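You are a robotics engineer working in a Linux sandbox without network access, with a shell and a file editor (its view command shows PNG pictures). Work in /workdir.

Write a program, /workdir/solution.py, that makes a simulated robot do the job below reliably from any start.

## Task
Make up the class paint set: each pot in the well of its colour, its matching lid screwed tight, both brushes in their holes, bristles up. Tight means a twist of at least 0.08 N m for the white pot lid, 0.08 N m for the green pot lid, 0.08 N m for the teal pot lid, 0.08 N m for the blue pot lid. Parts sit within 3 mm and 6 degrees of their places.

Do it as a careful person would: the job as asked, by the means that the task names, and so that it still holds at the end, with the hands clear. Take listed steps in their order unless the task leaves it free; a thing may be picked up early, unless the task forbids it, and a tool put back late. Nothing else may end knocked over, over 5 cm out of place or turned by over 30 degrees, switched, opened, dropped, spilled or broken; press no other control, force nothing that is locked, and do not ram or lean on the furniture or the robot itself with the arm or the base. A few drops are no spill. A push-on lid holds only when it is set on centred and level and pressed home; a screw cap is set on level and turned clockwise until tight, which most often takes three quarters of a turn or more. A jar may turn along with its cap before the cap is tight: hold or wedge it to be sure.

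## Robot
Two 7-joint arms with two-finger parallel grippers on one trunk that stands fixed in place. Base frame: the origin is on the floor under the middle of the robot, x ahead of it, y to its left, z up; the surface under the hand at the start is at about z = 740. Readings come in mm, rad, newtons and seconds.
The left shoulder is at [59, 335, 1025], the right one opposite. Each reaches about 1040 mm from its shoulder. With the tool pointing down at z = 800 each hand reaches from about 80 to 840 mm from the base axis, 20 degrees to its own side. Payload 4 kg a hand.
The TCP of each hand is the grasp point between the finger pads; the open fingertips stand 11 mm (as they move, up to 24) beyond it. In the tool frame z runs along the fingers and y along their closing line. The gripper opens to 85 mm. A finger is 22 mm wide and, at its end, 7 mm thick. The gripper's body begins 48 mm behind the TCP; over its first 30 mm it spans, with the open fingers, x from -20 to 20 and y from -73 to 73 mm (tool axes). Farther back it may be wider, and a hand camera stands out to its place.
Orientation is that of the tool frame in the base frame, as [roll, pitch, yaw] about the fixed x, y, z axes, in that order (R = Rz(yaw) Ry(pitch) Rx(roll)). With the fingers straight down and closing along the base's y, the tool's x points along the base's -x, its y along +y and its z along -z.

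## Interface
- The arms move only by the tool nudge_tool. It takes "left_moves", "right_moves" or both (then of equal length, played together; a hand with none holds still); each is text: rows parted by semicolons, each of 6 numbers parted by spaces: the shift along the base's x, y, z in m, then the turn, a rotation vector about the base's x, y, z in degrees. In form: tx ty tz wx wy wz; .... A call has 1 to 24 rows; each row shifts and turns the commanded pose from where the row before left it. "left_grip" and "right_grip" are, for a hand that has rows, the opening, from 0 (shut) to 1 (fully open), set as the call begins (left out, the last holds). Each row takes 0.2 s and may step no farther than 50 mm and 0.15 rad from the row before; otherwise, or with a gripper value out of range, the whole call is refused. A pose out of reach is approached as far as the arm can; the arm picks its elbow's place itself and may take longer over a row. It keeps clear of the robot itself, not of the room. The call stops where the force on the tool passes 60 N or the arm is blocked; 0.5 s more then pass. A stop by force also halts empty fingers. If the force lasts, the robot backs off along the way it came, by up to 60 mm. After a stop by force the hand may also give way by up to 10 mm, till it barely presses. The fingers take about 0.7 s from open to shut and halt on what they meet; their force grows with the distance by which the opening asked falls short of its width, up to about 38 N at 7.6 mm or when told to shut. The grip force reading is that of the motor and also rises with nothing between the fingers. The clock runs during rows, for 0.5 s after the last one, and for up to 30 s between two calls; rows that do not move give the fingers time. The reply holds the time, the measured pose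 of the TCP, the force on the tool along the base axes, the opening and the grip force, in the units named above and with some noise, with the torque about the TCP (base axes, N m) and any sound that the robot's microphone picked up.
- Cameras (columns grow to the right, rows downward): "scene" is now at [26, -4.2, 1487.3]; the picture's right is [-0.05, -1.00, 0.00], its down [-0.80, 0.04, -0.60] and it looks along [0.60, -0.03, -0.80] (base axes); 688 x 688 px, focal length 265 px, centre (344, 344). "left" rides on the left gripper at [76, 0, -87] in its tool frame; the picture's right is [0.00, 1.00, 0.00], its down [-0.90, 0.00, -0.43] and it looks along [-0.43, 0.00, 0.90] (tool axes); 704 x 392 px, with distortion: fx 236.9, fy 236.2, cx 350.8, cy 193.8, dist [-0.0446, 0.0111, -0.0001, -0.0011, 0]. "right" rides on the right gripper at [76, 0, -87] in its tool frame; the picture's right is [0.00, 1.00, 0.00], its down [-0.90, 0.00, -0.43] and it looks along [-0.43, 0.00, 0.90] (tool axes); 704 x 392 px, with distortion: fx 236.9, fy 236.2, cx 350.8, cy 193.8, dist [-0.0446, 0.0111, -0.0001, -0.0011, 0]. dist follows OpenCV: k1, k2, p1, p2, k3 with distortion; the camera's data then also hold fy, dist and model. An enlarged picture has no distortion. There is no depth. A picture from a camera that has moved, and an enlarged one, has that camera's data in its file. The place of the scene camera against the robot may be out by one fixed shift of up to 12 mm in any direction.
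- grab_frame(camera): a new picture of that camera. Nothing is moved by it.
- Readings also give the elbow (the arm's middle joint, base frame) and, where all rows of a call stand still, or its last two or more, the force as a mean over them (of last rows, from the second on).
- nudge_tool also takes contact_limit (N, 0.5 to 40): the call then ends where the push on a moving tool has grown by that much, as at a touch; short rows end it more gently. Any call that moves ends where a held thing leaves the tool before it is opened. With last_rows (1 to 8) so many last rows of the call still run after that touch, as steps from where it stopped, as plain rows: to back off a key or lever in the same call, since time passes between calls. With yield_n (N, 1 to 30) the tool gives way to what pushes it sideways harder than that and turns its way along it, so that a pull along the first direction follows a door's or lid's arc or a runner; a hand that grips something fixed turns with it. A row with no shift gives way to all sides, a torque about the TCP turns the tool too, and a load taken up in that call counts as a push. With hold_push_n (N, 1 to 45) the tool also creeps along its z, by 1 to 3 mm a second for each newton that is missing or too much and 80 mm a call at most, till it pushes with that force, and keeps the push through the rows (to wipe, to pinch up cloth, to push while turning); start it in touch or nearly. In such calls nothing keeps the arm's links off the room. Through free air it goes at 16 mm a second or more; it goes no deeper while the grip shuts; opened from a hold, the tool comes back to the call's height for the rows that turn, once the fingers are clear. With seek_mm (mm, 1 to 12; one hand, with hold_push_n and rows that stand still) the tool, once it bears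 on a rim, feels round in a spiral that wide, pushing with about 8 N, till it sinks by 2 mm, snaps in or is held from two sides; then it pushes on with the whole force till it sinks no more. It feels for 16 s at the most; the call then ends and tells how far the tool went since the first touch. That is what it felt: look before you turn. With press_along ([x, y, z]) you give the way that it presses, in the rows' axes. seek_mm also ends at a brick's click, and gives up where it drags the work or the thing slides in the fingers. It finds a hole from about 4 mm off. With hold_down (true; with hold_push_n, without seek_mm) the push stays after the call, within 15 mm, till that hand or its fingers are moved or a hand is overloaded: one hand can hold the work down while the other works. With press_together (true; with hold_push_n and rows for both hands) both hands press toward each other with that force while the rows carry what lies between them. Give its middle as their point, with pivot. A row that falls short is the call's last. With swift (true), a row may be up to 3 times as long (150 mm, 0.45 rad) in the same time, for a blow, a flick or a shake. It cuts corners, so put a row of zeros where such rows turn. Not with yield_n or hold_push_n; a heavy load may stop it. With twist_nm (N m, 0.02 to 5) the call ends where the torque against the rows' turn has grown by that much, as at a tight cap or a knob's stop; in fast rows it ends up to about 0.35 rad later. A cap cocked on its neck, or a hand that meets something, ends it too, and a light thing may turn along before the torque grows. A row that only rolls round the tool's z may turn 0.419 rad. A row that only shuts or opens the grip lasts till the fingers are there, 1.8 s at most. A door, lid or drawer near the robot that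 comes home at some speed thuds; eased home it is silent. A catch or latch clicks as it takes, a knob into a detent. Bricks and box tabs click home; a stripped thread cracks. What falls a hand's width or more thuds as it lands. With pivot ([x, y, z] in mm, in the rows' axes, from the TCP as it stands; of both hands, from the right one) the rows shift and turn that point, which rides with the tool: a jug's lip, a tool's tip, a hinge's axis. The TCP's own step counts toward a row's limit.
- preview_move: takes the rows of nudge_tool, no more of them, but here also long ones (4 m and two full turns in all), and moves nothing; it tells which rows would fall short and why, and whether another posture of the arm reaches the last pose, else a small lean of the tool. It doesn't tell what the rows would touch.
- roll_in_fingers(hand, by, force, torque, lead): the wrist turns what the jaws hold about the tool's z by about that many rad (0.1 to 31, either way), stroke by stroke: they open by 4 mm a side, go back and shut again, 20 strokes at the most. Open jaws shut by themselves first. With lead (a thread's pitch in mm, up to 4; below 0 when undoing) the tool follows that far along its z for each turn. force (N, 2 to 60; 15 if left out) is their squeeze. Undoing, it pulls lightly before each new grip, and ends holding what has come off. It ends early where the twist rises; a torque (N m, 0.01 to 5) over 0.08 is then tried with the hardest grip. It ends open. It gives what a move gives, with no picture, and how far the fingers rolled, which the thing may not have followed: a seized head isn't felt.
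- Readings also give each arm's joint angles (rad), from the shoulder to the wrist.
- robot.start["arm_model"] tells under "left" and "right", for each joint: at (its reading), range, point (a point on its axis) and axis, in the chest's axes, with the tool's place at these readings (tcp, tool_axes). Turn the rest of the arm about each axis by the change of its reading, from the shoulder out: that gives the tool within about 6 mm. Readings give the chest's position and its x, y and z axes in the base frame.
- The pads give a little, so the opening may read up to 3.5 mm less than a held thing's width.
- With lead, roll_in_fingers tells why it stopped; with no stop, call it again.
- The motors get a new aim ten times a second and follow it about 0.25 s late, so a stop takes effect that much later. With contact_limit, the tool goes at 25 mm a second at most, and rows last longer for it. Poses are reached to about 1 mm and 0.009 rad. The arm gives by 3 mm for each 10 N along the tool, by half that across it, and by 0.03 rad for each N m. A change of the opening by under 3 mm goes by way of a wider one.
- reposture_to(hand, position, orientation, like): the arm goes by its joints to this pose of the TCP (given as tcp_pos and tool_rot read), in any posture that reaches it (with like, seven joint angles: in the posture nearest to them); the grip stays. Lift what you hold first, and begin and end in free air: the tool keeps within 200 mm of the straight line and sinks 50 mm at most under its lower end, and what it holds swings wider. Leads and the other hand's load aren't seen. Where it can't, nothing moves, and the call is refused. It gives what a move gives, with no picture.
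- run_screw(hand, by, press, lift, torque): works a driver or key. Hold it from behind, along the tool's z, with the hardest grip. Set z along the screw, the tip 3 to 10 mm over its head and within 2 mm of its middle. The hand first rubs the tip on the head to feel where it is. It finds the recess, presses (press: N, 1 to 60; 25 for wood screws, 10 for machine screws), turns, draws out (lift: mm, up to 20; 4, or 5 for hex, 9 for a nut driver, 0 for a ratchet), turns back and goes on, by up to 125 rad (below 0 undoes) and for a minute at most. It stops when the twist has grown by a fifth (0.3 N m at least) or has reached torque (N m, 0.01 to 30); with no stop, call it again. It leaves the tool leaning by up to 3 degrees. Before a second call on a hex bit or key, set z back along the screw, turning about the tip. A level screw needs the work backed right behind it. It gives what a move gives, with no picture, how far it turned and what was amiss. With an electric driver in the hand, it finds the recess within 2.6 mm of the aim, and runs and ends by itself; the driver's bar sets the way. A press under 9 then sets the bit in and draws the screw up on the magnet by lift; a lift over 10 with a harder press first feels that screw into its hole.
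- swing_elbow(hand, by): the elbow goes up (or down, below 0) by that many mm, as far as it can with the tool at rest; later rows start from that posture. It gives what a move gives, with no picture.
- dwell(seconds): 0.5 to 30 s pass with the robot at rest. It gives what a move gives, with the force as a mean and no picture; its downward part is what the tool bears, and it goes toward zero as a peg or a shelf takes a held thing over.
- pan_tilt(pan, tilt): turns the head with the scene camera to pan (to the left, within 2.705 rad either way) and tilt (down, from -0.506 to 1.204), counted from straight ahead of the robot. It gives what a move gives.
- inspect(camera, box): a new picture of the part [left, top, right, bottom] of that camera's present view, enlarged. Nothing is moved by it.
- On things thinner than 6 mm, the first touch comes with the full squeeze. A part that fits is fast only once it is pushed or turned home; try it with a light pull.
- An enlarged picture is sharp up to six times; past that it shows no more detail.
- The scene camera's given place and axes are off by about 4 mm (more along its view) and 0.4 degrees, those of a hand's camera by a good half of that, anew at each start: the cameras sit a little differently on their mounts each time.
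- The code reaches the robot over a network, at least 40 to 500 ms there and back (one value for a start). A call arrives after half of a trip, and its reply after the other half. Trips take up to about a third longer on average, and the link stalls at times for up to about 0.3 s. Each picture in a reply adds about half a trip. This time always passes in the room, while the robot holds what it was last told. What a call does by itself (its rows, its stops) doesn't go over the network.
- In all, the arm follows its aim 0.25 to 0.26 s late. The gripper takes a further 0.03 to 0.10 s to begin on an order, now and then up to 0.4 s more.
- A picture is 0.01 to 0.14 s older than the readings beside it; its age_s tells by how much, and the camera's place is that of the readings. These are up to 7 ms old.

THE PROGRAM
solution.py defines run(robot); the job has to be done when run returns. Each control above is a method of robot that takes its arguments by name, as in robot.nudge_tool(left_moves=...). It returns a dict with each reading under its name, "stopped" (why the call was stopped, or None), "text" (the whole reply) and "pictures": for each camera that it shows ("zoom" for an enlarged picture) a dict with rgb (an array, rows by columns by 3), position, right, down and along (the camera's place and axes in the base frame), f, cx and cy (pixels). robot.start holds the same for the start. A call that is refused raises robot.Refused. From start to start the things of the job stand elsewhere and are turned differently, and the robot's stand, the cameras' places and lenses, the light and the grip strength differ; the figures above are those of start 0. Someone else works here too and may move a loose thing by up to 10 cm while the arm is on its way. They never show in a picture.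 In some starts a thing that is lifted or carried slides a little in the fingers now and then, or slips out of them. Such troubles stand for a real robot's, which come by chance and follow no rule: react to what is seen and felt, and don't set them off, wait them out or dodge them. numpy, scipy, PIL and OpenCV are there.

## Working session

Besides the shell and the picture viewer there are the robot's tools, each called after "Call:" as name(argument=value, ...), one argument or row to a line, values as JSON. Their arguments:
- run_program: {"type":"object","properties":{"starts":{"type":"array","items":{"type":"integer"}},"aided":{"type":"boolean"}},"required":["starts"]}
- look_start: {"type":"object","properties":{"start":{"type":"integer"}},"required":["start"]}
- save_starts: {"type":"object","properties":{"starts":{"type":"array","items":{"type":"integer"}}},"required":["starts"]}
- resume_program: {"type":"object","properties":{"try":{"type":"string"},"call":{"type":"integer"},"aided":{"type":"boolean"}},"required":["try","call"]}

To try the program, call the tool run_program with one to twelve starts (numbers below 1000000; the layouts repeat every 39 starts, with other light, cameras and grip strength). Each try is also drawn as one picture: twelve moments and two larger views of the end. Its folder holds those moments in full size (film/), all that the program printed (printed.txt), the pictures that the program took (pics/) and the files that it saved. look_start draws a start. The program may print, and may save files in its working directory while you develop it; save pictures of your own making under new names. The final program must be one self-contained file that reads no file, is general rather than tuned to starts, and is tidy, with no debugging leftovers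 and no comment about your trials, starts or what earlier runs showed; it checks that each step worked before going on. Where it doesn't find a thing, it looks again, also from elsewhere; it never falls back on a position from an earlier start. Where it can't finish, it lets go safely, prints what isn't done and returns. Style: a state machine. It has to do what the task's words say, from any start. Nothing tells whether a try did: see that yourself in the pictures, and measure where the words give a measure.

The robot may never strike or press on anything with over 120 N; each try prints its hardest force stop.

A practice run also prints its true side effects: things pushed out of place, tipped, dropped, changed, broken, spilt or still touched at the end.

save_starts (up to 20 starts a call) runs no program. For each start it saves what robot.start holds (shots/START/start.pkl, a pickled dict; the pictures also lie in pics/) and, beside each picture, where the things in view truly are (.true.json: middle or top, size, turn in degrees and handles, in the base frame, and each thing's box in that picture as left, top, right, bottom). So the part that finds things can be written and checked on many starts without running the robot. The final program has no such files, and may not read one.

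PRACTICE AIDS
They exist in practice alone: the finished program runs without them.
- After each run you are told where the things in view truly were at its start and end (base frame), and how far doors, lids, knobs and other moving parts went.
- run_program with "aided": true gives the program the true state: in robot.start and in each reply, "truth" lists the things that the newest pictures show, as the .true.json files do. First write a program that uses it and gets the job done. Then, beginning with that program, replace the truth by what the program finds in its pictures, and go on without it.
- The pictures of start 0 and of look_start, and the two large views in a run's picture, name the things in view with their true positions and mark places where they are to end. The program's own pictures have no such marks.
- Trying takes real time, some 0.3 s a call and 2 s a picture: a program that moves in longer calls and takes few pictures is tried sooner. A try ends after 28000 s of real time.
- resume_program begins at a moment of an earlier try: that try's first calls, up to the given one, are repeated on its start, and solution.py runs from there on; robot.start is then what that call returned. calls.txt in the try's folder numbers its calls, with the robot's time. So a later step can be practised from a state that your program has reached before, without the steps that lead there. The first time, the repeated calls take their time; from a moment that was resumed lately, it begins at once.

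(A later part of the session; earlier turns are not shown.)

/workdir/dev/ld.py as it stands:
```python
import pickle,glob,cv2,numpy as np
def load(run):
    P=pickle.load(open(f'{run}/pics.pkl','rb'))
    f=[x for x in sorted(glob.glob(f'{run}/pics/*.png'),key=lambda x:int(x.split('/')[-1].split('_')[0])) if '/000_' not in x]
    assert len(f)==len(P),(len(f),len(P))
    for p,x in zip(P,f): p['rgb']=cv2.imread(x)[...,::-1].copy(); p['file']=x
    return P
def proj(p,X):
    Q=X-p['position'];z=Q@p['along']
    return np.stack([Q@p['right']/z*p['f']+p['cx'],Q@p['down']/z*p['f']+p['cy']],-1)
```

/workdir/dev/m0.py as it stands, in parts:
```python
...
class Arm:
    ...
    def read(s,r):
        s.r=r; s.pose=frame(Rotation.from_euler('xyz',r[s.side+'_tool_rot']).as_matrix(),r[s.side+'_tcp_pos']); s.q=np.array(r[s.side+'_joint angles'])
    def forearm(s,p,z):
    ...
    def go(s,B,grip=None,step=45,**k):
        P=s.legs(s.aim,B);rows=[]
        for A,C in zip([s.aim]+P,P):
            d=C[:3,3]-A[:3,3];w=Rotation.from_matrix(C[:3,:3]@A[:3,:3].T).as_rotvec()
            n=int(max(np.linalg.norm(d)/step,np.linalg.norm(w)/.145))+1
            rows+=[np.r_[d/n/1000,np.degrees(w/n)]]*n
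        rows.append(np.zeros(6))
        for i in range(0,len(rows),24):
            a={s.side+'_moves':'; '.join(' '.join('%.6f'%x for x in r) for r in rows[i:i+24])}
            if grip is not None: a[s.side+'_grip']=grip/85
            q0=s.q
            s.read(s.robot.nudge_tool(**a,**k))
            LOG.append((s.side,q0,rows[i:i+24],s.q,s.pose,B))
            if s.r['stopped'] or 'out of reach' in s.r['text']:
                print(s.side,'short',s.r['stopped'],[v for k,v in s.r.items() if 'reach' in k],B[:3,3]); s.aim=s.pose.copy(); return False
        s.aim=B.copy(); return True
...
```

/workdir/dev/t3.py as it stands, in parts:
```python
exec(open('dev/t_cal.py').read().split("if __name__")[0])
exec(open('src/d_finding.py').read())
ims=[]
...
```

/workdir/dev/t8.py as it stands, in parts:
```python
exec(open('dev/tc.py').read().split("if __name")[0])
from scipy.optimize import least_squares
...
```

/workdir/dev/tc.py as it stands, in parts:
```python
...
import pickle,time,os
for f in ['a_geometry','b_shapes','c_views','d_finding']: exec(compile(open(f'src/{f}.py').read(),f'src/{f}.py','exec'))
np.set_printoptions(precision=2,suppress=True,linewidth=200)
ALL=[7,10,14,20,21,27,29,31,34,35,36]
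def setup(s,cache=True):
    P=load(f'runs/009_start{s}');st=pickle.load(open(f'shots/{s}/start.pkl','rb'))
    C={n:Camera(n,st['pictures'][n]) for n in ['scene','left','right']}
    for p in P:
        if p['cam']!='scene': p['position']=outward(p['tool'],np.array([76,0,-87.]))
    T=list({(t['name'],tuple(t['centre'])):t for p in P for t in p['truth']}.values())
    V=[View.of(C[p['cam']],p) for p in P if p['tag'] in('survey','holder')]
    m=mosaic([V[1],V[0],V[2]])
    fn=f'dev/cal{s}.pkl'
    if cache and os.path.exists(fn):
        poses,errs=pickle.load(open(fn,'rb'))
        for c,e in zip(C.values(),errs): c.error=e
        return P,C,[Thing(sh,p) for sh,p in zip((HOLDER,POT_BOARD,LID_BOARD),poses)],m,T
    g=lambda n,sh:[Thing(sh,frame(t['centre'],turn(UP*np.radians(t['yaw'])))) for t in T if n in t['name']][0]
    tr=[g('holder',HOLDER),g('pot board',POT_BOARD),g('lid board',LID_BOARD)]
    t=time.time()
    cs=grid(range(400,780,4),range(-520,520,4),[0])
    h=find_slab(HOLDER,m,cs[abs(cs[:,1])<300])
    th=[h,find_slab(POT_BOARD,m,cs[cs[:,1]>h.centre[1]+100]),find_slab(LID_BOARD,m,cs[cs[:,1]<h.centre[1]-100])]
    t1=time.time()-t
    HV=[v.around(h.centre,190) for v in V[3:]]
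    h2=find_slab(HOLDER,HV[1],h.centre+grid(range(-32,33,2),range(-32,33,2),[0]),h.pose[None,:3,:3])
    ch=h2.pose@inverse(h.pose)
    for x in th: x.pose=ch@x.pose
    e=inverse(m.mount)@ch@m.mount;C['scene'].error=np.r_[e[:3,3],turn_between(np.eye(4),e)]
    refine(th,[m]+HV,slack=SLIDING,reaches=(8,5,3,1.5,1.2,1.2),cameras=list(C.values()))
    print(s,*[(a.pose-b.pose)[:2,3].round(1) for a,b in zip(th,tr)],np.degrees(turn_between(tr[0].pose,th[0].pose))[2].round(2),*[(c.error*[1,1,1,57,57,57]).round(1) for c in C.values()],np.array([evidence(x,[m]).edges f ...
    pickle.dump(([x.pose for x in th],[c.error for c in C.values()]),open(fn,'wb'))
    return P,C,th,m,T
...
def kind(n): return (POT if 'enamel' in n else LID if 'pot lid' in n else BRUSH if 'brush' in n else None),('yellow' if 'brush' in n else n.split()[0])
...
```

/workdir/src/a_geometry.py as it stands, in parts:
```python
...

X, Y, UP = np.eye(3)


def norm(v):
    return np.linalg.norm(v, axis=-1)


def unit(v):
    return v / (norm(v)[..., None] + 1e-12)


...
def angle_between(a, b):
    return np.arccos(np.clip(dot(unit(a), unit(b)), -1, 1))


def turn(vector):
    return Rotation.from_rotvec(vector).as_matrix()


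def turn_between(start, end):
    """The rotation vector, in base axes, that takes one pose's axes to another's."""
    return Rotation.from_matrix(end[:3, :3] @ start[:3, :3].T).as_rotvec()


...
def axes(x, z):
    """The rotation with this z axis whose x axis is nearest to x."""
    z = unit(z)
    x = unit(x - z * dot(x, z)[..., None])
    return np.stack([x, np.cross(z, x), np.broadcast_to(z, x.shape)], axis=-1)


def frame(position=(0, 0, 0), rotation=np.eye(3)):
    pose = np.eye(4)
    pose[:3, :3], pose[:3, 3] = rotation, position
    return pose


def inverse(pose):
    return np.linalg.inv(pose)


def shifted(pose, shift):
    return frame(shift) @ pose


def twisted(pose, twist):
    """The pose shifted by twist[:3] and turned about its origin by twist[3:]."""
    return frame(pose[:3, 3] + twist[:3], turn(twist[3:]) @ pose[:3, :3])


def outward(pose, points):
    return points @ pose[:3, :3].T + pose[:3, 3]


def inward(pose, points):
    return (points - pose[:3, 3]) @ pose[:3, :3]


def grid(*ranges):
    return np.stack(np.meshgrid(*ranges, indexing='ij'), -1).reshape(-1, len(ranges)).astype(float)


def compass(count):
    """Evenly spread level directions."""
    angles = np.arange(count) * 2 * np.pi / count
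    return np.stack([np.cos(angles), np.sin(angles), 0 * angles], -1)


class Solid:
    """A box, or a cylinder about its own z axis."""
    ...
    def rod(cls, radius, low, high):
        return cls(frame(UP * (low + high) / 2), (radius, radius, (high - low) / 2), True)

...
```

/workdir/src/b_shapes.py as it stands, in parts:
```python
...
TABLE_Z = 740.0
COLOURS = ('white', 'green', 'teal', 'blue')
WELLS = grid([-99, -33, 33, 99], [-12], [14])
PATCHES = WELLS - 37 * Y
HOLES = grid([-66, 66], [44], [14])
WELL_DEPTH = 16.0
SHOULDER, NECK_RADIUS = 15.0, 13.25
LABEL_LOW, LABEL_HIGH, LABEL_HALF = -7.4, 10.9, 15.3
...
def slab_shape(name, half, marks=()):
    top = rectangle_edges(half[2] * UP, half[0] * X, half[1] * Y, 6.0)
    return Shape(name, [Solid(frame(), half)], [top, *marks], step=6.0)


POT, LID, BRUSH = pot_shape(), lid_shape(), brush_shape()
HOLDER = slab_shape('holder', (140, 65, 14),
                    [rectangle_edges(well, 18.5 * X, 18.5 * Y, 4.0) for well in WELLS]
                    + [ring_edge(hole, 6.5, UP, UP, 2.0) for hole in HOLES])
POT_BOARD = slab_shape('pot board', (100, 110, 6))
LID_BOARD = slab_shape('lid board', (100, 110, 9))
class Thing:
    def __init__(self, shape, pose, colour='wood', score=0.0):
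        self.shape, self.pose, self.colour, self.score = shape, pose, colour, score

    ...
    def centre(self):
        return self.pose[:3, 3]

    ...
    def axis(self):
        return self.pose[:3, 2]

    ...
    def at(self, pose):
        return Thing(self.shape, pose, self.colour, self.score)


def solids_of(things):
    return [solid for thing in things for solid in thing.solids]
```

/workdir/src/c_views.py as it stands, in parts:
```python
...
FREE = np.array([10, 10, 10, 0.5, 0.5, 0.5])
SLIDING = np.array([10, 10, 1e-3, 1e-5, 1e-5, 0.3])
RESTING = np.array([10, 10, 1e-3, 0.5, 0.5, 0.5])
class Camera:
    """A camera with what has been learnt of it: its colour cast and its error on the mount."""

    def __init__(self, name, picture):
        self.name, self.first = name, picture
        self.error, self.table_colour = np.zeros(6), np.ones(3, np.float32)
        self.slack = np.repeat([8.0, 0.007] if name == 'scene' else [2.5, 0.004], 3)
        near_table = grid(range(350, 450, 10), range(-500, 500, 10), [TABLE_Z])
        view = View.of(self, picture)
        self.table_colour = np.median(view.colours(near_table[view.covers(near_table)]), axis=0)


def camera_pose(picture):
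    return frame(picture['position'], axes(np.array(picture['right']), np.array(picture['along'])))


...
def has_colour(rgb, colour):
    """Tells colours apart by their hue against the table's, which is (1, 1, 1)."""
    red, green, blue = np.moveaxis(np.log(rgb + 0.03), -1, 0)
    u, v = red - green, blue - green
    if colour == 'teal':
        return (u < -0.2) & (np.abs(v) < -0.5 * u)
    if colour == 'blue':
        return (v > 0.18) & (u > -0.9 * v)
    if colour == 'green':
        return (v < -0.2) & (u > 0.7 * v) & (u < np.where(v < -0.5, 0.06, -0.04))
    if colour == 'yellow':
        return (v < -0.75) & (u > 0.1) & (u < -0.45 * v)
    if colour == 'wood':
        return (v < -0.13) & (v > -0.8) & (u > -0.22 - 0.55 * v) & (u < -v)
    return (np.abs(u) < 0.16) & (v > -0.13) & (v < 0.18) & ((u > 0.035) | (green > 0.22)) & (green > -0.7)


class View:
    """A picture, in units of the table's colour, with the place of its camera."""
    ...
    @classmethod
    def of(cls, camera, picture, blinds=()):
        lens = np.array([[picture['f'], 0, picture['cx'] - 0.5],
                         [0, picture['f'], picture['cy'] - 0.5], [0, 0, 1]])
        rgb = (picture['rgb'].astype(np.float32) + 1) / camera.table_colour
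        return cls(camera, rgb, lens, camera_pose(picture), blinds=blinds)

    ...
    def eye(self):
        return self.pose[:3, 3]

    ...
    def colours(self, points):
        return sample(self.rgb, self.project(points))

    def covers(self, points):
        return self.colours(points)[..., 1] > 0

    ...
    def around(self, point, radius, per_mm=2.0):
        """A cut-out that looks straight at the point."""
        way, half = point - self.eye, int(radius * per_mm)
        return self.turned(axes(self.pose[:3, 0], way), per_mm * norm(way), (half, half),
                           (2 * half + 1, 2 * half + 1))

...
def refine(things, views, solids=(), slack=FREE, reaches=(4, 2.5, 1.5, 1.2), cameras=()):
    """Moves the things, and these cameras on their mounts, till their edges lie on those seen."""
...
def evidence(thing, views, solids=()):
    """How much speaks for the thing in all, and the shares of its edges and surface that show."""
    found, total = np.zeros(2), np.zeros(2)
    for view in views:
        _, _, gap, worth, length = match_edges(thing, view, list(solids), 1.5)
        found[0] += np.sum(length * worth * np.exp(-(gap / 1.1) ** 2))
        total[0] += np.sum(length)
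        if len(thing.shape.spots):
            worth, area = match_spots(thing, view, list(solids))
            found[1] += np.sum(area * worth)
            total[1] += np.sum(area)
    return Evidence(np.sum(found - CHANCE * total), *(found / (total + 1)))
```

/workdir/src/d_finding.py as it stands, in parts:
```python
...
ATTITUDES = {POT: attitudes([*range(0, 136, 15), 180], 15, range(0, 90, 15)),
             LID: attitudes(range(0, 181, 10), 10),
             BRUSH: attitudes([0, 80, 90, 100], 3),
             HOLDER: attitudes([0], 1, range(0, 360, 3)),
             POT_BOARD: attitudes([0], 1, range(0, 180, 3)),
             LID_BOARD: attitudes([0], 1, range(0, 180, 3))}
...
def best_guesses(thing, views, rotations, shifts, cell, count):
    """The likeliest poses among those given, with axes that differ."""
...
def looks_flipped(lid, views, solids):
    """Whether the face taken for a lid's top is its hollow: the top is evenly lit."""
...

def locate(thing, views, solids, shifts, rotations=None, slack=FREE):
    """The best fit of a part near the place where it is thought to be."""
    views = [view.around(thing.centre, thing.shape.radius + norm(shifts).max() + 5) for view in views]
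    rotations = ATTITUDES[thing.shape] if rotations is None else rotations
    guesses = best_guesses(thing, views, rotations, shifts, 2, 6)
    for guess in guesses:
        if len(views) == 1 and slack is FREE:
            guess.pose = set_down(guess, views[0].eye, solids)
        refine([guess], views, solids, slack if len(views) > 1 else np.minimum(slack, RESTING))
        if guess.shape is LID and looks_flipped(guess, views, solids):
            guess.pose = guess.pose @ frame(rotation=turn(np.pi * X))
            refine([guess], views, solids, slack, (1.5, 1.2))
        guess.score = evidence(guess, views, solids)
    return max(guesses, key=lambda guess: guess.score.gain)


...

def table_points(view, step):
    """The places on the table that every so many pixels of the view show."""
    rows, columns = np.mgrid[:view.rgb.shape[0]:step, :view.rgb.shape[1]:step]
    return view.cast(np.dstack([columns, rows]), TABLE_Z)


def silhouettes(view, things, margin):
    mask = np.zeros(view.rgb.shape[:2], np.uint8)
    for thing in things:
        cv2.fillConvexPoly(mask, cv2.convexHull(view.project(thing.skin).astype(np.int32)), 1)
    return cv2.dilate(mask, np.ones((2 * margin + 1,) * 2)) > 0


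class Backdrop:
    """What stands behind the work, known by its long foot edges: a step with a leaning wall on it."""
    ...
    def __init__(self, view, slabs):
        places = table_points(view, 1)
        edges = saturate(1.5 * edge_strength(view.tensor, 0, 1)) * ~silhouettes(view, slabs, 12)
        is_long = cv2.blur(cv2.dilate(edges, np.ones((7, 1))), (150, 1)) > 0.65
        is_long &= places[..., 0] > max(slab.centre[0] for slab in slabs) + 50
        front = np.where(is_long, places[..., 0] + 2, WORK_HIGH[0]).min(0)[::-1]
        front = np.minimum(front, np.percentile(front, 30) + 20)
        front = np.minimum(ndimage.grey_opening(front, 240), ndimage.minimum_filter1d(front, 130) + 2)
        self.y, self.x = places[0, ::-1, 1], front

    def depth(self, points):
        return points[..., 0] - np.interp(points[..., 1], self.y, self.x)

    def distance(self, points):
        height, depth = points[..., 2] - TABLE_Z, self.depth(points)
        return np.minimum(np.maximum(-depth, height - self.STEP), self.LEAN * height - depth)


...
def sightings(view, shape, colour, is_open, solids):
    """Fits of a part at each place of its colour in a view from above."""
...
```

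```bash
cd /workdir && python - <<'EOF'
s=open('src/d_finding.py').read()
a=s.index("def locate");b=s.index("def table_points")
s=s[:a]+'''def locate(thing, views, solids, shifts):
    """The best fit of a part, in any attitude, near the place where it is thought to be."""
    views = [view.around(thing.centre, thing.shape.radius + norm(shifts).max() + 5) for view in views]
    guesses = best_guesses(thing, views, ATTITUDES[thing.shape], shifts, 2, 6)
    slack = FREE if len(views) > 1 else RESTING
    for guess in guesses:
        if slack is RESTING:
            guess.pose = set_down(guess, views[0].eye, solids)
        refine([guess], views, solids, slack)
        if guess.shape is LID and looks_flipped(guess, views, solids):
            guess.pose = guess.pose @ frame(rotation=DOWN)
            refine([guess], views, solids, slack, (1.5, 1.2))
        guess.evidence = evidence(guess, views, solids)
    return max(guesses, key=merit)


def merit(guess):
    """Of two fits about as good, the one that stands upright is the likelier."""
    return guess.evidence.gain * (1.1 if guess.axis[2] > 0.99 else 1.0)


def set_down(thing, eye, solids):
    """Slides a thing along its line of sight to where it rests on the table, or on or in a slab."""
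    ray, skin = (eye - thing.centre) / (eye - thing.centre)[2], thing.skin
    lifts = TABLE_Z - skin[:, 2].min() + np.arange(0, 30, 2)
    if thing.shape is BRUSH and thing.axis[2] > 0.9:
        return shifted(thing.pose, ray * (lifts[0] + 6))
    trials = skin + lifts[:, None, None] * ray
    depths = np.max([0 * lifts] + [-solid.distance(trials).min(-1) for solid in solids
                                   if solid.half[0] > 50], axis=0)
    return shifted(thing.pose, ray * lifts[np.argmin(depths + 0.25 * lifts)])


'''+s[b:]
open('src/d_finding.py','w').write(s)
s=open('src/b_shapes.py').read()
s=s.replace("""colour='wood', score=0.0):
        self.shape, self.pose, self.colour, self.score = shape, pose, colour, score""","""colour='wood'):
        self.shape, self.pose, self.colour, self.evidence = shape, pose, colour, None""").replace(", self.colour, self.score)",", self.colour)")
s=s.replace("WELL_DEPTH = 16.0\n","WELL_DEPTH, HOLE_DEPTH = 16.0, 20.0\nLID_OVERLAP, THREAD_TRAVEL, THREAD_LEAD = 5.0, 4.5, 3.0\n")
open('src/b_shapes.py','w').write(s)
s=open('src/a_geometry.py').read()
s=s.replace("X, Y, UP = np.eye(3)\n","X, Y, UP = np.eye(3)\nDOWN = np.diag([-1.0, 1.0, -1.0])\n")
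s=s.replace('''def outward(''','''def twist_between(start, end):
    return np.r_[end[:3, 3] - start[:3, 3], turn_between(start, end)]


def backed_off(pose, distance):
    return pose @ frame(-distance * UP)


def outward(''')
open('src/a_geometry.py','w').write(s)
s=open('src/c_views.py').read()
s=s.replace("*(found / (total + 1)))","*((found + 1.5) / (total + 3)))")
s=s.replace("""    if colour == 'wood':
        return (v < -0.13) & (v > -0.8) & (u > -0.22 - 0.55 * v) & (u < -v)
""","")
s=s.replace('''    def __init__(self, name, picture):
        self.name, self.first = name, picture
''','''    def __init__(self, robot, name):
        self.robot, self.name = robot, name
''').replace('''        view = View.of(self, picture)
        self.table_colour = np.median(view.colours(near_table[view.covers(near_table)]), axis=0)
''','''        self.wide = View.of(self, robot.start['pictures'][name])
        self.table_colour = np.median(self.wide.colours(near_table[self.wide.covers(near_table)]), axis=0)

    def zoom(self, mount, point, radius):
        """An enlarged view of the ball round a point, with the camera at this pose."""
        size, lens = np.array(self.wide.rgb.shape[1::-1]), self.wide.lens
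        way = inward(mount, point)
        half = size / 2 * np.clip(2 * lens[0, 0] * radius / norm(way) / size[1], 1 / 6, 1)
        middle = np.clip((lens @ way)[:2] / way[2], half, size - half)
        box = [round(edge) for edge in (*(middle - half), *(middle + half))]
        return View.of(self, self.robot.inspect(camera=self.name, box=box)['pictures']['zoom'])
''').replace("def of(cls, camera, picture, blinds=()):","def of(cls, camera, picture):").replace("camera_pose(picture), blinds=blinds)","camera_pose(picture))")
open('src/c_views.py','w').write(s)
s=open('dev/tc.py').read()
s=s.replace("C={n:Camera(n,st['pictures'][n])","import types\n    C={n:Camera(types.SimpleNamespace(start=st),n)")
s=s.replace("for f in ['a_geometry','b_shapes','c_views','d_finding']: exec(compile(open(f'src/{f}.py').read(),f'src/{f}.py','exec'))","import glob\nfor f in sorted(glob.glob('src/*.py')): exec(compile(open(f).read(),f,'exec'))")
open('dev/tc.py','w').write(s)
EOF
cat > src/e_arm.py <<'EOF'
# ----------------------------------------------------------------------------------- the arms

UPPER_ARM, FOREARM, HAND = 420.8, 314.4, 310.0
HAND_CAMERA = frame((76, 0, -87), axes(Y, np.array([-0.43, 0, 0.90])))
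MAX_ROWS, ROW_TURN = 24, 0.14


class Mishap(Exception):
    """A step did not go as it should."""


def tool_solids(opening):
    """The hand in the tool's frame: first the fingers, then the body, the camera and the wrist."""
    face, tip = opening / 2, np.interp(opening, (0, 34, 50, 85), (24, 23.5, 22.5, 11))
    fingers = [Solid.box((-half, side * face, back), (half, side * (face + thick), front))
               for half, thick, back, front in ((11, 7.5, tip - 38, tip), (8, 15, tip - 38, tip - 7),
                                                (8, 24, tip - 38, tip - 24), (19.5, 34, -48, tip - 37))
               for side in (-1, 1)]
    return fingers + [Solid.box((-20, -70, -97), (20, 70, -48)), Solid.rod(38, -140, -85),
                      Solid.box((-55, -17, -122), (-33, 17, -84)), Solid.box((64, -15, -118), (98, 15, -82)),
                      Solid.box((30, -46, -165), (78, 46, -135)), Solid.rod(46, -350, -135)]


def steps_along(start, path, length):
    """The shifts and turns, each short enough for a row, that lead through the poses of a path."""
    steps = []
    for a, b in zip([start, *path], path):
        twist = twist_between(a, b)
        count = int(max(norm(twist[:3]) / length, norm(twist[3:]) / ROW_TURN)) + 1
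        steps += [twist / count] * count
    return steps


def rows_text(steps):
    return '; '.join(' '.join(f'{value:.5f}' for value in np.r_[step[:3] / 1000, np.degrees(step[3:])])
                     for step in steps)


class Arm:
    def __init__(self, robot, side):
        self.robot, self.side, self.camera = robot, side, Camera(robot, side)
        sign = 1 if side == 'left' else -1
        self.shoulder = np.array([60.0, 330 * sign, 1025])
        self.joint_signs = np.array([-sign, 1, sign, 1, sign, 1, sign])
        self.rest = self.facing_out(np.array([400, 500 * sign, 1000]))
        self.is_parked = False
        self.read(robot.start)
        self.aim = self.pose

    def read(self, reply):
        def reading(name):
            return np.array(reply[f'{self.side}_{name}'], float)

        self.pose = frame(reading('tcp_pos'), Rotation.from_euler('xyz', reading('tool_rot')).as_matrix())
        self.joints = reading('joint angles') * self.joint_signs
        self.opening, self.moment = float(reading('opening')), reading('moment')

    def wrist(self, poses):
        """The way from the shoulder to the wrist."""
        return poses[..., :3, 3] - HAND * poses[..., :3, 2] - self.shoulder

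    def joints_for(self, poses):
        """The joint angles that reach each pose with the elbow up."""
        wrist = self.wrist(poses)
        span = np.clip(norm(wrist), 120, UPPER_ARM + FOREARM - 0.1)
        bearing = np.arctan2(wrist[..., 1], wrist[..., 0])
        elbow = np.arccos((span ** 2 - UPPER_ARM ** 2 - FOREARM ** 2) / (2 * UPPER_ARM * FOREARM))
        pitch = angle_between(wrist, UP) - np.arcsin(FOREARM * np.sin(elbow) / span)
        forearm = Rotation.from_euler('ZY', np.stack([bearing, pitch + elbow], -1))
        hand = (forearm.inv().as_matrix() @ poses[..., :3, :3] * (-1, -1, 1)).T
        swivel = np.arctan(hand[2, 1] / (hand[2, 0] + 1e-9))
        bend = np.arctan2(hand[2, 0] * np.cos(swivel) + hand[2, 1] * np.sin(swivel), hand[2, 2])
        roll = np.arctan2(hand[0, 1] - hand[1, 0], hand[0, 0] + hand[1, 1]) - swivel
        roll = (roll + np.pi) % (2 * np.pi) - np.pi
        return np.stack([bearing, pitch, 0 * pitch, elbow, swivel, bend, roll], -1)

    def strain(self, poses):
        """A cost for each pose that grows toward the joints' limits and is infinite beyond."""
        elbow, _, bend, roll = np.abs(self.joints_for(poses)).T[3:]
        cost = (0.1 * roll + 0.4 * (roll / 2.7) ** 6 + 0.3 * np.exp(-(bend / 0.2) ** 2)
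                + 0.02 / elbow ** 2 + 0.3 * (elbow / 2.42) ** 12)
        return np.where((elbow > 0.25) & (elbow < 2.42) & (bend < 1.92) & (roll < 2.7), cost, np.inf)

    def facing_out(self, position, roll=0.0):
        """The pose with the fingers down and, but for the roll, the camera away from the shoulder."""
        return frame(position, axes(position - self.shoulder, -UP) @ turn(roll * UP))

    def within_reach(self, pose):
        """The pose, leaning back toward the shoulder as far as the arm's length demands."""
        hinge = unit(np.cross(pose[:3, 2], pose[:3, 3] - self.shoulder))
        trials = [twisted(pose, np.r_[0, 0, 0, hinge * lean]) for lean in np.arange(0, 0.9, 0.02)]
        return next((trial for trial in trials if norm(self.wrist(trial)) < 722), trials[-1])

    def path_to(self, goal, height):
        """Up to this height, across with the joints turning evenly, and down to the goal."""
        start, end = self.aim[:3, 3], goal[:3, 3]
        rise, fall = UP * max(height - start[2], 0), UP * max(height - end[2], 0)
        path = [shifted(self.aim, rise / 2)]
        for position, joints in zip(np.linspace(start + rise, end + fall, 6),
                                    np.linspace(self.joints, self.joints_for(goal), 6)):
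            turns = turn(joints[:, None] * np.array([UP, Y] * 4)[:7])
            path.append(frame(position, np.linalg.multi_dot(turns) * (-1, -1, 1)))
        return [self.within_reach(pose) for pose in [*path, shifted(goal, fall / 2)]] + [goal]

    def can_follow(self, path):
        steps = [twist_between(a, b) for a, b in zip([self.aim, *path], path)]
        reply = self.robot.preview_move(**{f'{self.side}_moves': rows_text(steps)})
        return not any('fall short' in key for key in reply)

    def send(self, steps, opening=None, **options):
        """Plays rows. Gives the reason why they were stopped, if they were."""
        self.is_parked = False
        if opening is not None:
            options[f'{self.side}_grip'] = float(np.clip(opening / 85, 0, 1))
        for first in range(0, len(steps), MAX_ROWS):
            rows = steps[first:first + MAX_ROWS]
            reply = self.robot.nudge_tool(**{f'{self.side}_moves': rows_text(rows)}, **options)
            self.read(reply)
            stop = reply['stopped'] or next((key for key in reply if 'out of reach' in key), None)
            if stop:
                self.aim = self.pose
                return stop
            for row in rows:
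                self.aim = twisted(self.aim, row)
            self.aim = twisted(self.aim, twist_between(self.aim, self.pose) / 2)
        return None

    def move(self, *path, opening=None, pace=40):
        stop = self.send(steps_along(self.aim, path, pace) + [np.zeros(6)], opening)
        if stop:
            raise Mishap(stop)

    def feel(self, pose, force, pace=5):
        """Moves slowly toward a pose, and tells whether something was met on the way."""
        return bool(self.send(steps_along(self.aim, [pose], pace), contact_limit=force))

    def set_grip(self, opening):
        self.send([np.zeros(6)] * 2, opening)

    def park(self):
        """Takes the arm out of the head camera's sight, and into its easiest posture."""
        if not self.is_parked:
            if self.pose[2, 3] < 990:
                self.send(steps_along(self.aim, self.path_to(self.rest, 1000)[:2], 40))
            if self.can_follow(self.path_to(self.rest, 1000)):
                self.move(*self.path_to(self.rest, 1000))
            self.read(self.robot.reposture_to(
                hand=self.side, position=self.rest[:3, 3].tolist(),
                orientation=Rotation.from_matrix(self.rest[:3, :3]).as_euler('xyz').tolist(),
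                like=(self.joints_for(self.rest) * self.joint_signs).tolist()))
            self.aim, self.is_parked = self.pose, True

    def look(self, point, radius):
        view = self.camera.zoom(self.pose @ HAND_CAMERA, point, radius)
        view.mount[:3, 3] = (self.pose @ HAND_CAMERA)[:3, 3]
        view.blinds = [solid.at(self.pose) for solid in tool_solids(self.opening)[:9]]
        return view


EOF
cat > src/f_world.py <<'EOF'
# ------------------------------------------------------------------------- what is on the table

POTS = [(POT, colour) for colour in COLOURS]
LIDS = [(LID, colour) for colour in COLOURS]
BRUSHES = [(BRUSH, 'yellow', number) for number in range(len(HOLES))]
PATCH = slab_shape('patch', (19, 9, 0.1))

Goal = namedtuple('Goal', 'pose entry')


class World:
    """Where the things are believed to be. A part's key begins with its shape and its colour."""

    def __init__(self, view):
        self.holder = self.find_slab(HOLDER, view, -300, 300)
        middle = self.holder.centre[1]
        self.slabs = [self.holder, self.find_slab(POT_BOARD, view, middle + 100, 520),
                      self.find_slab(LID_BOARD, view, -520, middle - 100)]
        patches = view.colours(outward(self.holder.pose, PATCHES[:, None] + 0.6 * PATCH.skin))
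        self.well_colours = max(itertools.permutations(COLOURS), key=lambda order: sum(
            has_colour(patch, colour).mean() for patch, colour in zip(patches, order)))
        self.backdrop = Backdrop(view, self.slabs)
        self.parts, self.ghosts = {}, []

    @staticmethod
    def find_slab(shape, view, right, left):
        slab = find_slab(shape, view, grid(range(380, 800, 4), np.arange(right, left, 4), [0]))
        if evidence(slab, [view]).edges < 0.4:
            raise Mishap(f'the {shape.name} is not to be seen')
        return slab

    def others(self, thing=None):
        return [other for other in [*self.slabs, *self.parts.values()] if other is not thing]

    def seats(self, part):
        """Where a part is to be put: a pot's well, the neck of a lid's pot, a brush's free holes."""
        if part.shape is BRUSH:
            seats = [Goal(self.holder.pose @ frame(hole + UP * (75 - HOLE_DEPTH)), HOLE_DEPTH) for hole in HOLES]
            return [seat for seat in seats
                    if all(norm(other.centre - seat.pose[:3, 3]) > 15 for other in self.others(part))]
        floor = WELLS[self.well_colours.index(part.colour)] - WELL_DEPTH * UP
        height, entry = (26, WELL_DEPTH) if part.shape is POT else (52 + 6.5 - LID_OVERLAP, LID_OVERLAP)
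        return [Goal(self.holder.pose @ frame(floor + height * UP), entry)]

    def is_seated(self, key):
        part = self.parts.get(key)
        if part is None or angle_between(part.axis, UP) > np.radians(6):
            return False
        sunk = THREAD_TRAVEL if part.shape is LID else 0
        feet = [inward(seat.pose, outward(part.pose, UP * part.shape.skin[:, 2].min()))
                - UP * part.shape.skin[:, 2].min() for seat in self.seats(part)]
        return any(norm(foot[:2]) < 3 and -3 - sunk < foot[2] < 3 for foot in feet)

    def move_slab(self, slab, pose):
        """What sits in the holder goes along with it."""
        for key in [key for key in self.parts if slab is self.holder and self.is_seated(key)]:
            self.parts[key].pose = pose @ inverse(slab.pose) @ self.parts[key].pose
        slab.pose = pose

    def refit(self, thing, view):
        """A copy of the thing, slid to where this view shows it, or None if it is not there."""
        copy, solids = thing.at(thing.pose), solids_of(self.others(thing))
        refine([copy], [view], solids, SLIDING)
        return copy if evidence(copy, [view], solids).edges > 0.42 else None

    def update(self, view, held=None):
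        """Checks each thing against the head camera's view, and looks for those that are missing."""
        for slab in self.slabs:
            seen = self.refit(slab, view) or self.find_slab(slab.shape, view, *slab.centre[1] + (-130, 130))
            if norm(seen.skin - slab.skin).max() > 3:
                self.move_slab(slab, seen.pose)
        for key, part in list(self.parts.items()):
            if part is not held:
                seen = self.refit(part, view)
                if seen is None:
                    del self.parts[key]
                elif norm(seen.centre - part.centre) > 4:
                    part.pose = seen.pose
        self.seek(view)

    def seek(self, view):
        missing = [key for key in BRUSHES + POTS + LIDS if key not in self.parts]
        patches = [Thing(PATCH, self.holder.pose @ frame(place)) for place in PATCHES]
        for key in sorted(missing, key=lambda key: key[1] == 'white'):
            is_open = ~silhouettes(view, [*patches, *self.parts.values(), *self.ghosts], 4)
            is_open &= self.backdrop.depth(table_points(view)) < -3
            guesses = [guess for guess in sightings(view, *key[:2], is_open, solids_of(self.others()))
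                       if guess.evidence.edges > 0.42 and guess.evidence.surface > 0.25
                       and guess.evidence.gain > (10 if guess.shape is LID else 20)]
            if guesses:
                self.parts[key] = max(guesses, key=merit)

    def gaps(self, points, margins, part=None):
        """How near the points come to the table, the backdrop and each thing, in margins."""
        gaps = [((points[:, 2] - TABLE_Z) / margins).min(), (self.backdrop.distance(points) / margins).min()]
        for thing in self.others(part):
            near = norm(points - thing.centre) < thing.shape.radius + 20
            if near.any():
                gaps.append(min((solid.distance(points[near]) / margins[near]).min() for solid in thing.solids))
        return np.array(gaps)

    def free_places(self, part, count=4):
        """Roomy places on the near part of the table."""
        places = grid(range(410, 571, 20), range(-300, 301, 20), [TABLE_Z])
        room = np.min([solid.distance(places) for solid in solids_of(self.others(part))], 0) - part.shape.radius
        worth = np.where(room > 12, np.minimum(room, 70) - 0.1 * np.abs(places[:, 1]), -np.inf)
        chosen = []
        while len(chosen) < count and np.isfinite(worth).any():
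            chosen.append(places[worth.argmax()])
            worth[norm(places - chosen[-1]) < 110] = -np.inf
        return chosen


EOF
sed -i 's/def table_points(view, step):/def table_points(view):/; s/that every so many pixels of the view show/that the pixels of the view show/; s/np.mgrid\[:view.rgb.shape\[0\]:step, :view.rgb.shape\[1\]:step\]/np.indices(view.rgb.shape[:2])/; s/table_points(view, 1)/table_points(view)/' src/d_finding.py
cat > src/g_planner.py <<'EOF'
# ---------------------------------------------------------------------------- choosing grips

PLAY = 9.0
MAX_TILT = np.radians(62)
REGRIP_COST = 2.0
BODY_CORNERS = np.vstack([outward(solid.pose, solid.skin(60)) for solid in tool_solids(45)[8:]])


class Handling:
    """The ways to hold a shape. A grip closes along the part's y axis after a spin about its z,
    leans about that line, and has the pads at one of several offsets from the zone to be held."""

    def __init__(self, width, spins, leans, zone, offsets, standoff):
        self.width, self.standoff = width, standoff
        self.spins = np.array([frame(rotation=axes(way, UP)) for way in compass(spins)])
        self.leans = np.array([frame(zone.mean(0), turn(Y * np.radians(lean)) @ DOWN) @ frame(-18 * UP)
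                               for lean in leans])
        self.offsets = np.array([frame(offset) for offset in offsets])
        self.looseness = np.array([[self.pad_cost(inward(lean @ offset, zone)) for offset in self.offsets]
                                   for lean in self.leans])
        solids = tool_solids(width + PLAY) + tool_solids(width)[:2]
        self.tool = np.vstack([outward(solid.pose, solid.skin(4 - min(solid.pose[2, 3], 0) / 16))
                               for solid in solids])
        self.sweep = np.vstack([self.tool, self.tool[self.tool[:, 2] < -40][::2] - standoff * UP])
        self.margins = np.interp(self.sweep[:, 2], (-100, 10), (5, 1.3))

    @staticmethod
    def pad_cost(zone):
        """The cost of a grip whose pads cover little of the zone, given in the tool's frame."""
        inset = np.minimum(11 - np.abs(zone[:, 0]), 23.5 - zone[:, 2])
        share = np.clip(inset / 4, 0, 1).mean()
        return 0.4 / share + 0.02 * abs(zone[:, 0].mean()) if share > 0.35 else np.inf


HANDLING = {
    POT: Handling(36, 4, range(-180, 180, 10), grid(range(-8, 9, 2), [0], range(-6, 13, 2)),
                  grid((-6, 0, 6), [0], (-6, -2, 2)), 45),
    LID: Handling(34, 24, range(-180, 180, 10), grid([0], [0], range(-6, 7)),
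                  grid((-7, -3.5, 0, 3.5, 7), [0], (-2.3, 1, 4)), 40),
    BRUSH: Handling(11.5, 24, range(-120, 121, 10), grid([0], [0], range(10, 25)),
                    grid((-6, 0, 6), [0], (-3, 0)), 80)}


def resting_goals(part, places):
    """The part upright or on its side at each place, to be gripped anew."""
    rotations = [axes(UP, way) for way in compass(8)] + [np.eye(3)] * (part.shape is not BRUSH)
    rotations += [turn(UP * np.pi / 4)] * (part.shape is POT)
    return [Goal(frame(place - UP * (part.shape.skin @ rotation[2]).min(), rotation), 0)
            for place in places for rotation in rotations]


class Planner:
    """Chooses how to take up one part and where to put it, so that it gets to its seat."""

    def __init__(self, world, arms, part, shunned):
        self.world, self.arms, self.part, self.shunned = world, arms, part, shunned
        self.handling = HANDLING[part.shape]
        self.goals = world.seats(part) + resting_goals(part, world.free_places(part))
        self.targets = np.array([goal.pose for goal in self.goals])[:, None] @ self.handling.spins
        is_seat = np.array([goal.entry > 0 for goal in self.goals])
        effort = np.array([[self.awkwardness(arm, self.targets @ lean, True).min(1)
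                            for lean in self.handling.leans] for arm in arms])
        self.to_go = np.where(is_seat, 0, 50)
        for _ in range(3):
            onward = effort + (effort + self.to_go).min(2, keepdims=True)
            self.to_go = np.minimum(self.to_go, REGRIP_COST + onward.min((0, 1)))

    def awkwardness(self, arm, poses, must_be_level=False):
        """What tool poses cost the arm, leaving aside the things on the table."""
        flat = poses.reshape(-1, 4, 4)
        tilt, slant = angle_between(flat[:, :3, 2], -UP), np.abs(flat[:, 2, 1])
        lowest = (flat[:, 2, :3] @ BODY_CORNERS.T).min(1) + flat[:, 2, 3]
        cost = arm.strain(flat) + 0.6 * tilt ** 2 + 0.3 * tilt + 2 * slant ** 2
        for owner, pose in self.shunned:
            alike = (norm(flat[:, :3, 3] - pose[:3, 3]) < 25) & (owner is arm)
            cost += 1.5 * alike * np.exp(-2 * np.sum((flat - pose)[:, :3, :3] ** 2, (1, 2)))
        cost[(tilt > MAX_TILT) | (lowest < TABLE_Z + 6) | (slant > (0.2 if must_be_level else 0.75))] = np.inf
        return cost.reshape(poses.shape[:-2])

    def roomiest(self, poses, costs, limit):
        """The least cost under the limit once crowding is counted, and the index of that pose."""
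        best = np.inf, None
        for index in zip(*np.unravel_index(np.argsort(costs, None), costs.shape)):
            if costs[index] >= min(limit, best[0]):
                break
            gaps = self.world.gaps(outward(poses[index], self.handling.sweep), self.handling.margins, self.part)
            if gaps.min() > 1:
                cost = costs[index] + np.sum(2 * np.maximum(gaps ** -2.0 - 0.12, 0))
                best = (cost, index) if cost < best[0] else best
        return best

    def placing(self, arm, grip, limit=np.inf):
        """The cost of the best place for the part in this grip, and that goal."""
        poses = self.targets @ grip
        cost, index = self.roomiest(poses, self.awkwardness(arm, poses, True) + self.to_go[:, None], limit)
        return cost, index and Goal(self.targets[index], self.goals[index[0]].entry)

    def picking(self):
        """The arm and the tool pose with which to take up the part."""
        handling, options, best, choice = self.handling, [], np.inf, None
        for arm, (lean, looseness) in itertools.product(self.arms, zip(handling.leans, handling.looseness)):
            first = self.awkwardness(arm, self.part.pose @ handling.spins @ lean)
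            if np.isfinite(first).any():
                then = (self.awkwardness(arm, self.targets @ lean, True).min(1) + self.to_go).min()
                options += [(first + loose, then, arm, lean @ offset)
                            for offset, loose in zip(handling.offsets, looseness)]
        for first, then, arm, grip in sorted(options, key=lambda option: option[0].min() + option[1]):
            if np.isfinite(then):
                poses = self.part.pose @ handling.spins @ grip
                cost, index = self.roomiest(poses, first, best - then)
                if cost + then < best:
                    cost += self.placing(arm, grip, best - cost)[0]
                    best, choice = (cost, (arm, poses[index])) if cost < best else (best, choice)
        if choice is None:
            raise Mishap('no grip clears the things round it')
        self.cost = best
        return choice


EOF
cat > dev/t9.py <<'EOF'
exec(open('dev/tc.py').read().split("if __name")[0])
import types
RES=pickle.load(open('dev/res.pkl','rb'))
def desc(arm,p):
    q=arm.joints_for(p);return f"{np.degrees(angle_between(p[:3,2],-UP)):.0f}({q[4]:.1f},{q[5]:.1f},{q[6]:.1f})"
def simulate(W,arms):
    for key in POTS+LIDS+BRUSHES:
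        if key not in W.parts: continue
        part=W.parts[key];out=[];t0=time.time();c=0
        for n in range(5):
            pl=Planner(W,arms,part,[])
            try: arm,pose=pl.picking()
            except Mishap as e: out.append('NOGRIP');c=99;break
            c=max(c,pl.cost)
            grip=inverse(part.pose)@pose;_,goal=pl.placing(arm,grip)
            out.append(f"{arm.side[0]} c{pl.cost:.1f} t{np.degrees(angle_between(part.axis,UP)):.0f} {desc(arm,pose)}>{desc(arm,goal.pose@grip)}"+('' if goal.entry else f" @{goal.pose[:2,3].round()}"))
            part.pose=goal.pose
            if goal.entry: assert W.is_seated(key);break
        if c>3 or time.time()-t0>4: print(' ',part,' | '.join(out),f'{time.time()-t0:.0f}s')
if __name__=='__main__':
  for s in [int(a) for a in sys.argv[1:]] or ALL:
    P,C,th,m,T=setup(s)
    rb=types.SimpleNamespace(start=pickle.load(open(f'shots/{s}/start.pkl','rb')))
    arms=[Arm(rb,x) for x in('left','right')]
    W=World(m);W.seek(m);nb=0;print(s,len(W.parts))
    for _,t,pose in [r for r in RES if r[0]==s]:
        sh,col=kind(t['name']);key=(sh,col)
        if sh is BRUSH: key=BRUSHES[nb];nb+=1
        if abs(np.degrees(angle_between(pose[:3,2],UP))-t['tilt'])>20: pose=pose@frame(rotation=DOWN)
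        W.parts[key]=Thing(sh,pose,col)
    simulate(W,arms)
EOF
python dev/t9.py
```

```text
7 10
  white pot NOGRIP 0s
  white lid r c1.6 t1 1(-0.0,1.0,0.3)>0(-0.0,1.1,-0.0) 6s
  green lid r c4.0 t91 5(-0.0,1.0,1.4)>0(0.0,1.1,0.2) @[410. 220.] | r c2.1 t90 50(0.4,-0.7,-0.1)>40(1.4,0.6,0.9) 4s
10 10
  white lid r c3.2 t48 14(0.3,1.2,-0.2)>50(-0.4,-0.3,0.3) 1s
  green lid NOGRIP 7s
14 10
  teal pot l c4.0 t89 2(0.1,0.5,0.5)>0(0.0,0.9,-0.2) @[ 410. -160.] | l c2.4 t90 60(-0.3,-1.2,-0.0)>30(1.2,0.3,1.4) 0s
  white lid NOGRIP 3s
  green lid NOGRIP 5s
20 10
  teal pot l c3.8 t25 25(0.4,0.4,-0.6)>50(-0.4,-0.7,0.1) @[ 410. -200.] | l c0.6 t0 0(0.0,1.1,-0.2)>0(0.0,0.6,-0.5) 0s
21 10
  blue pot NOGRIP 0s
  white lid r c1.6 t2 2(0.0,0.9,0.6)>0(-0.0,1.3,-0.1) 6s
27 10
  teal pot l c5.4 t91 29(-0.2,0.4,0.3)>30(0.1,-0.4,-0.0) @[410.   0.] | r c2.7 t90 50(0.8,1.3,-2.6)>40(0.8,1.1,1.0) 0s
29 10
  green pot l c4.0 t91 1(0.0,0.4,0.7)>0(0.0,0.7,0.0) @[410.   0.] | r c2.6 t90 30(-0.6,0.9,-0.8)>60(0.2,-1.1,0.0) 0s
  green lid NOGRIP 2s
  blue lid r c1.3 t0 0(-0.0,0.8,-0.3)>0(-0.0,0.8,-0.1) 4s
31 10
  white lid r c4.9 t2 2(0.0,1.1,0.0)>0(0.0,1.1,-0.0) @[530. 120.] | r c1.3 t0 10(0.0,0.8,-0.0)>10(0.0,1.2,-0.1) 11s
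34 10
  white lid NOGRIP 4s
  green lid r c1.6 t3 3(-0.0,1.0,-0.5)>0(-0.0,1.0,-0.0) 4s
  teal lid NOGRIP 1s
35 10
  white pot l c4.7 t89 21(-0.2,0.5,0.4)>20(0.2,0.5,-0.5) @[ 410. -260.] | r c2.4 t90 30(0.4,1.0,0.4)>60(1.1,-1.0,-0.0) 0s
  teal lid r c1.7 t1 1(-0.0,0.6,0.5)>0(-0.0,1.2,-0.0) 5s
36 10
  white lid r c2.4 t4 4(-0.0,1.2,-0.3)>0(-0.0,0.9,0.1) 5s
```

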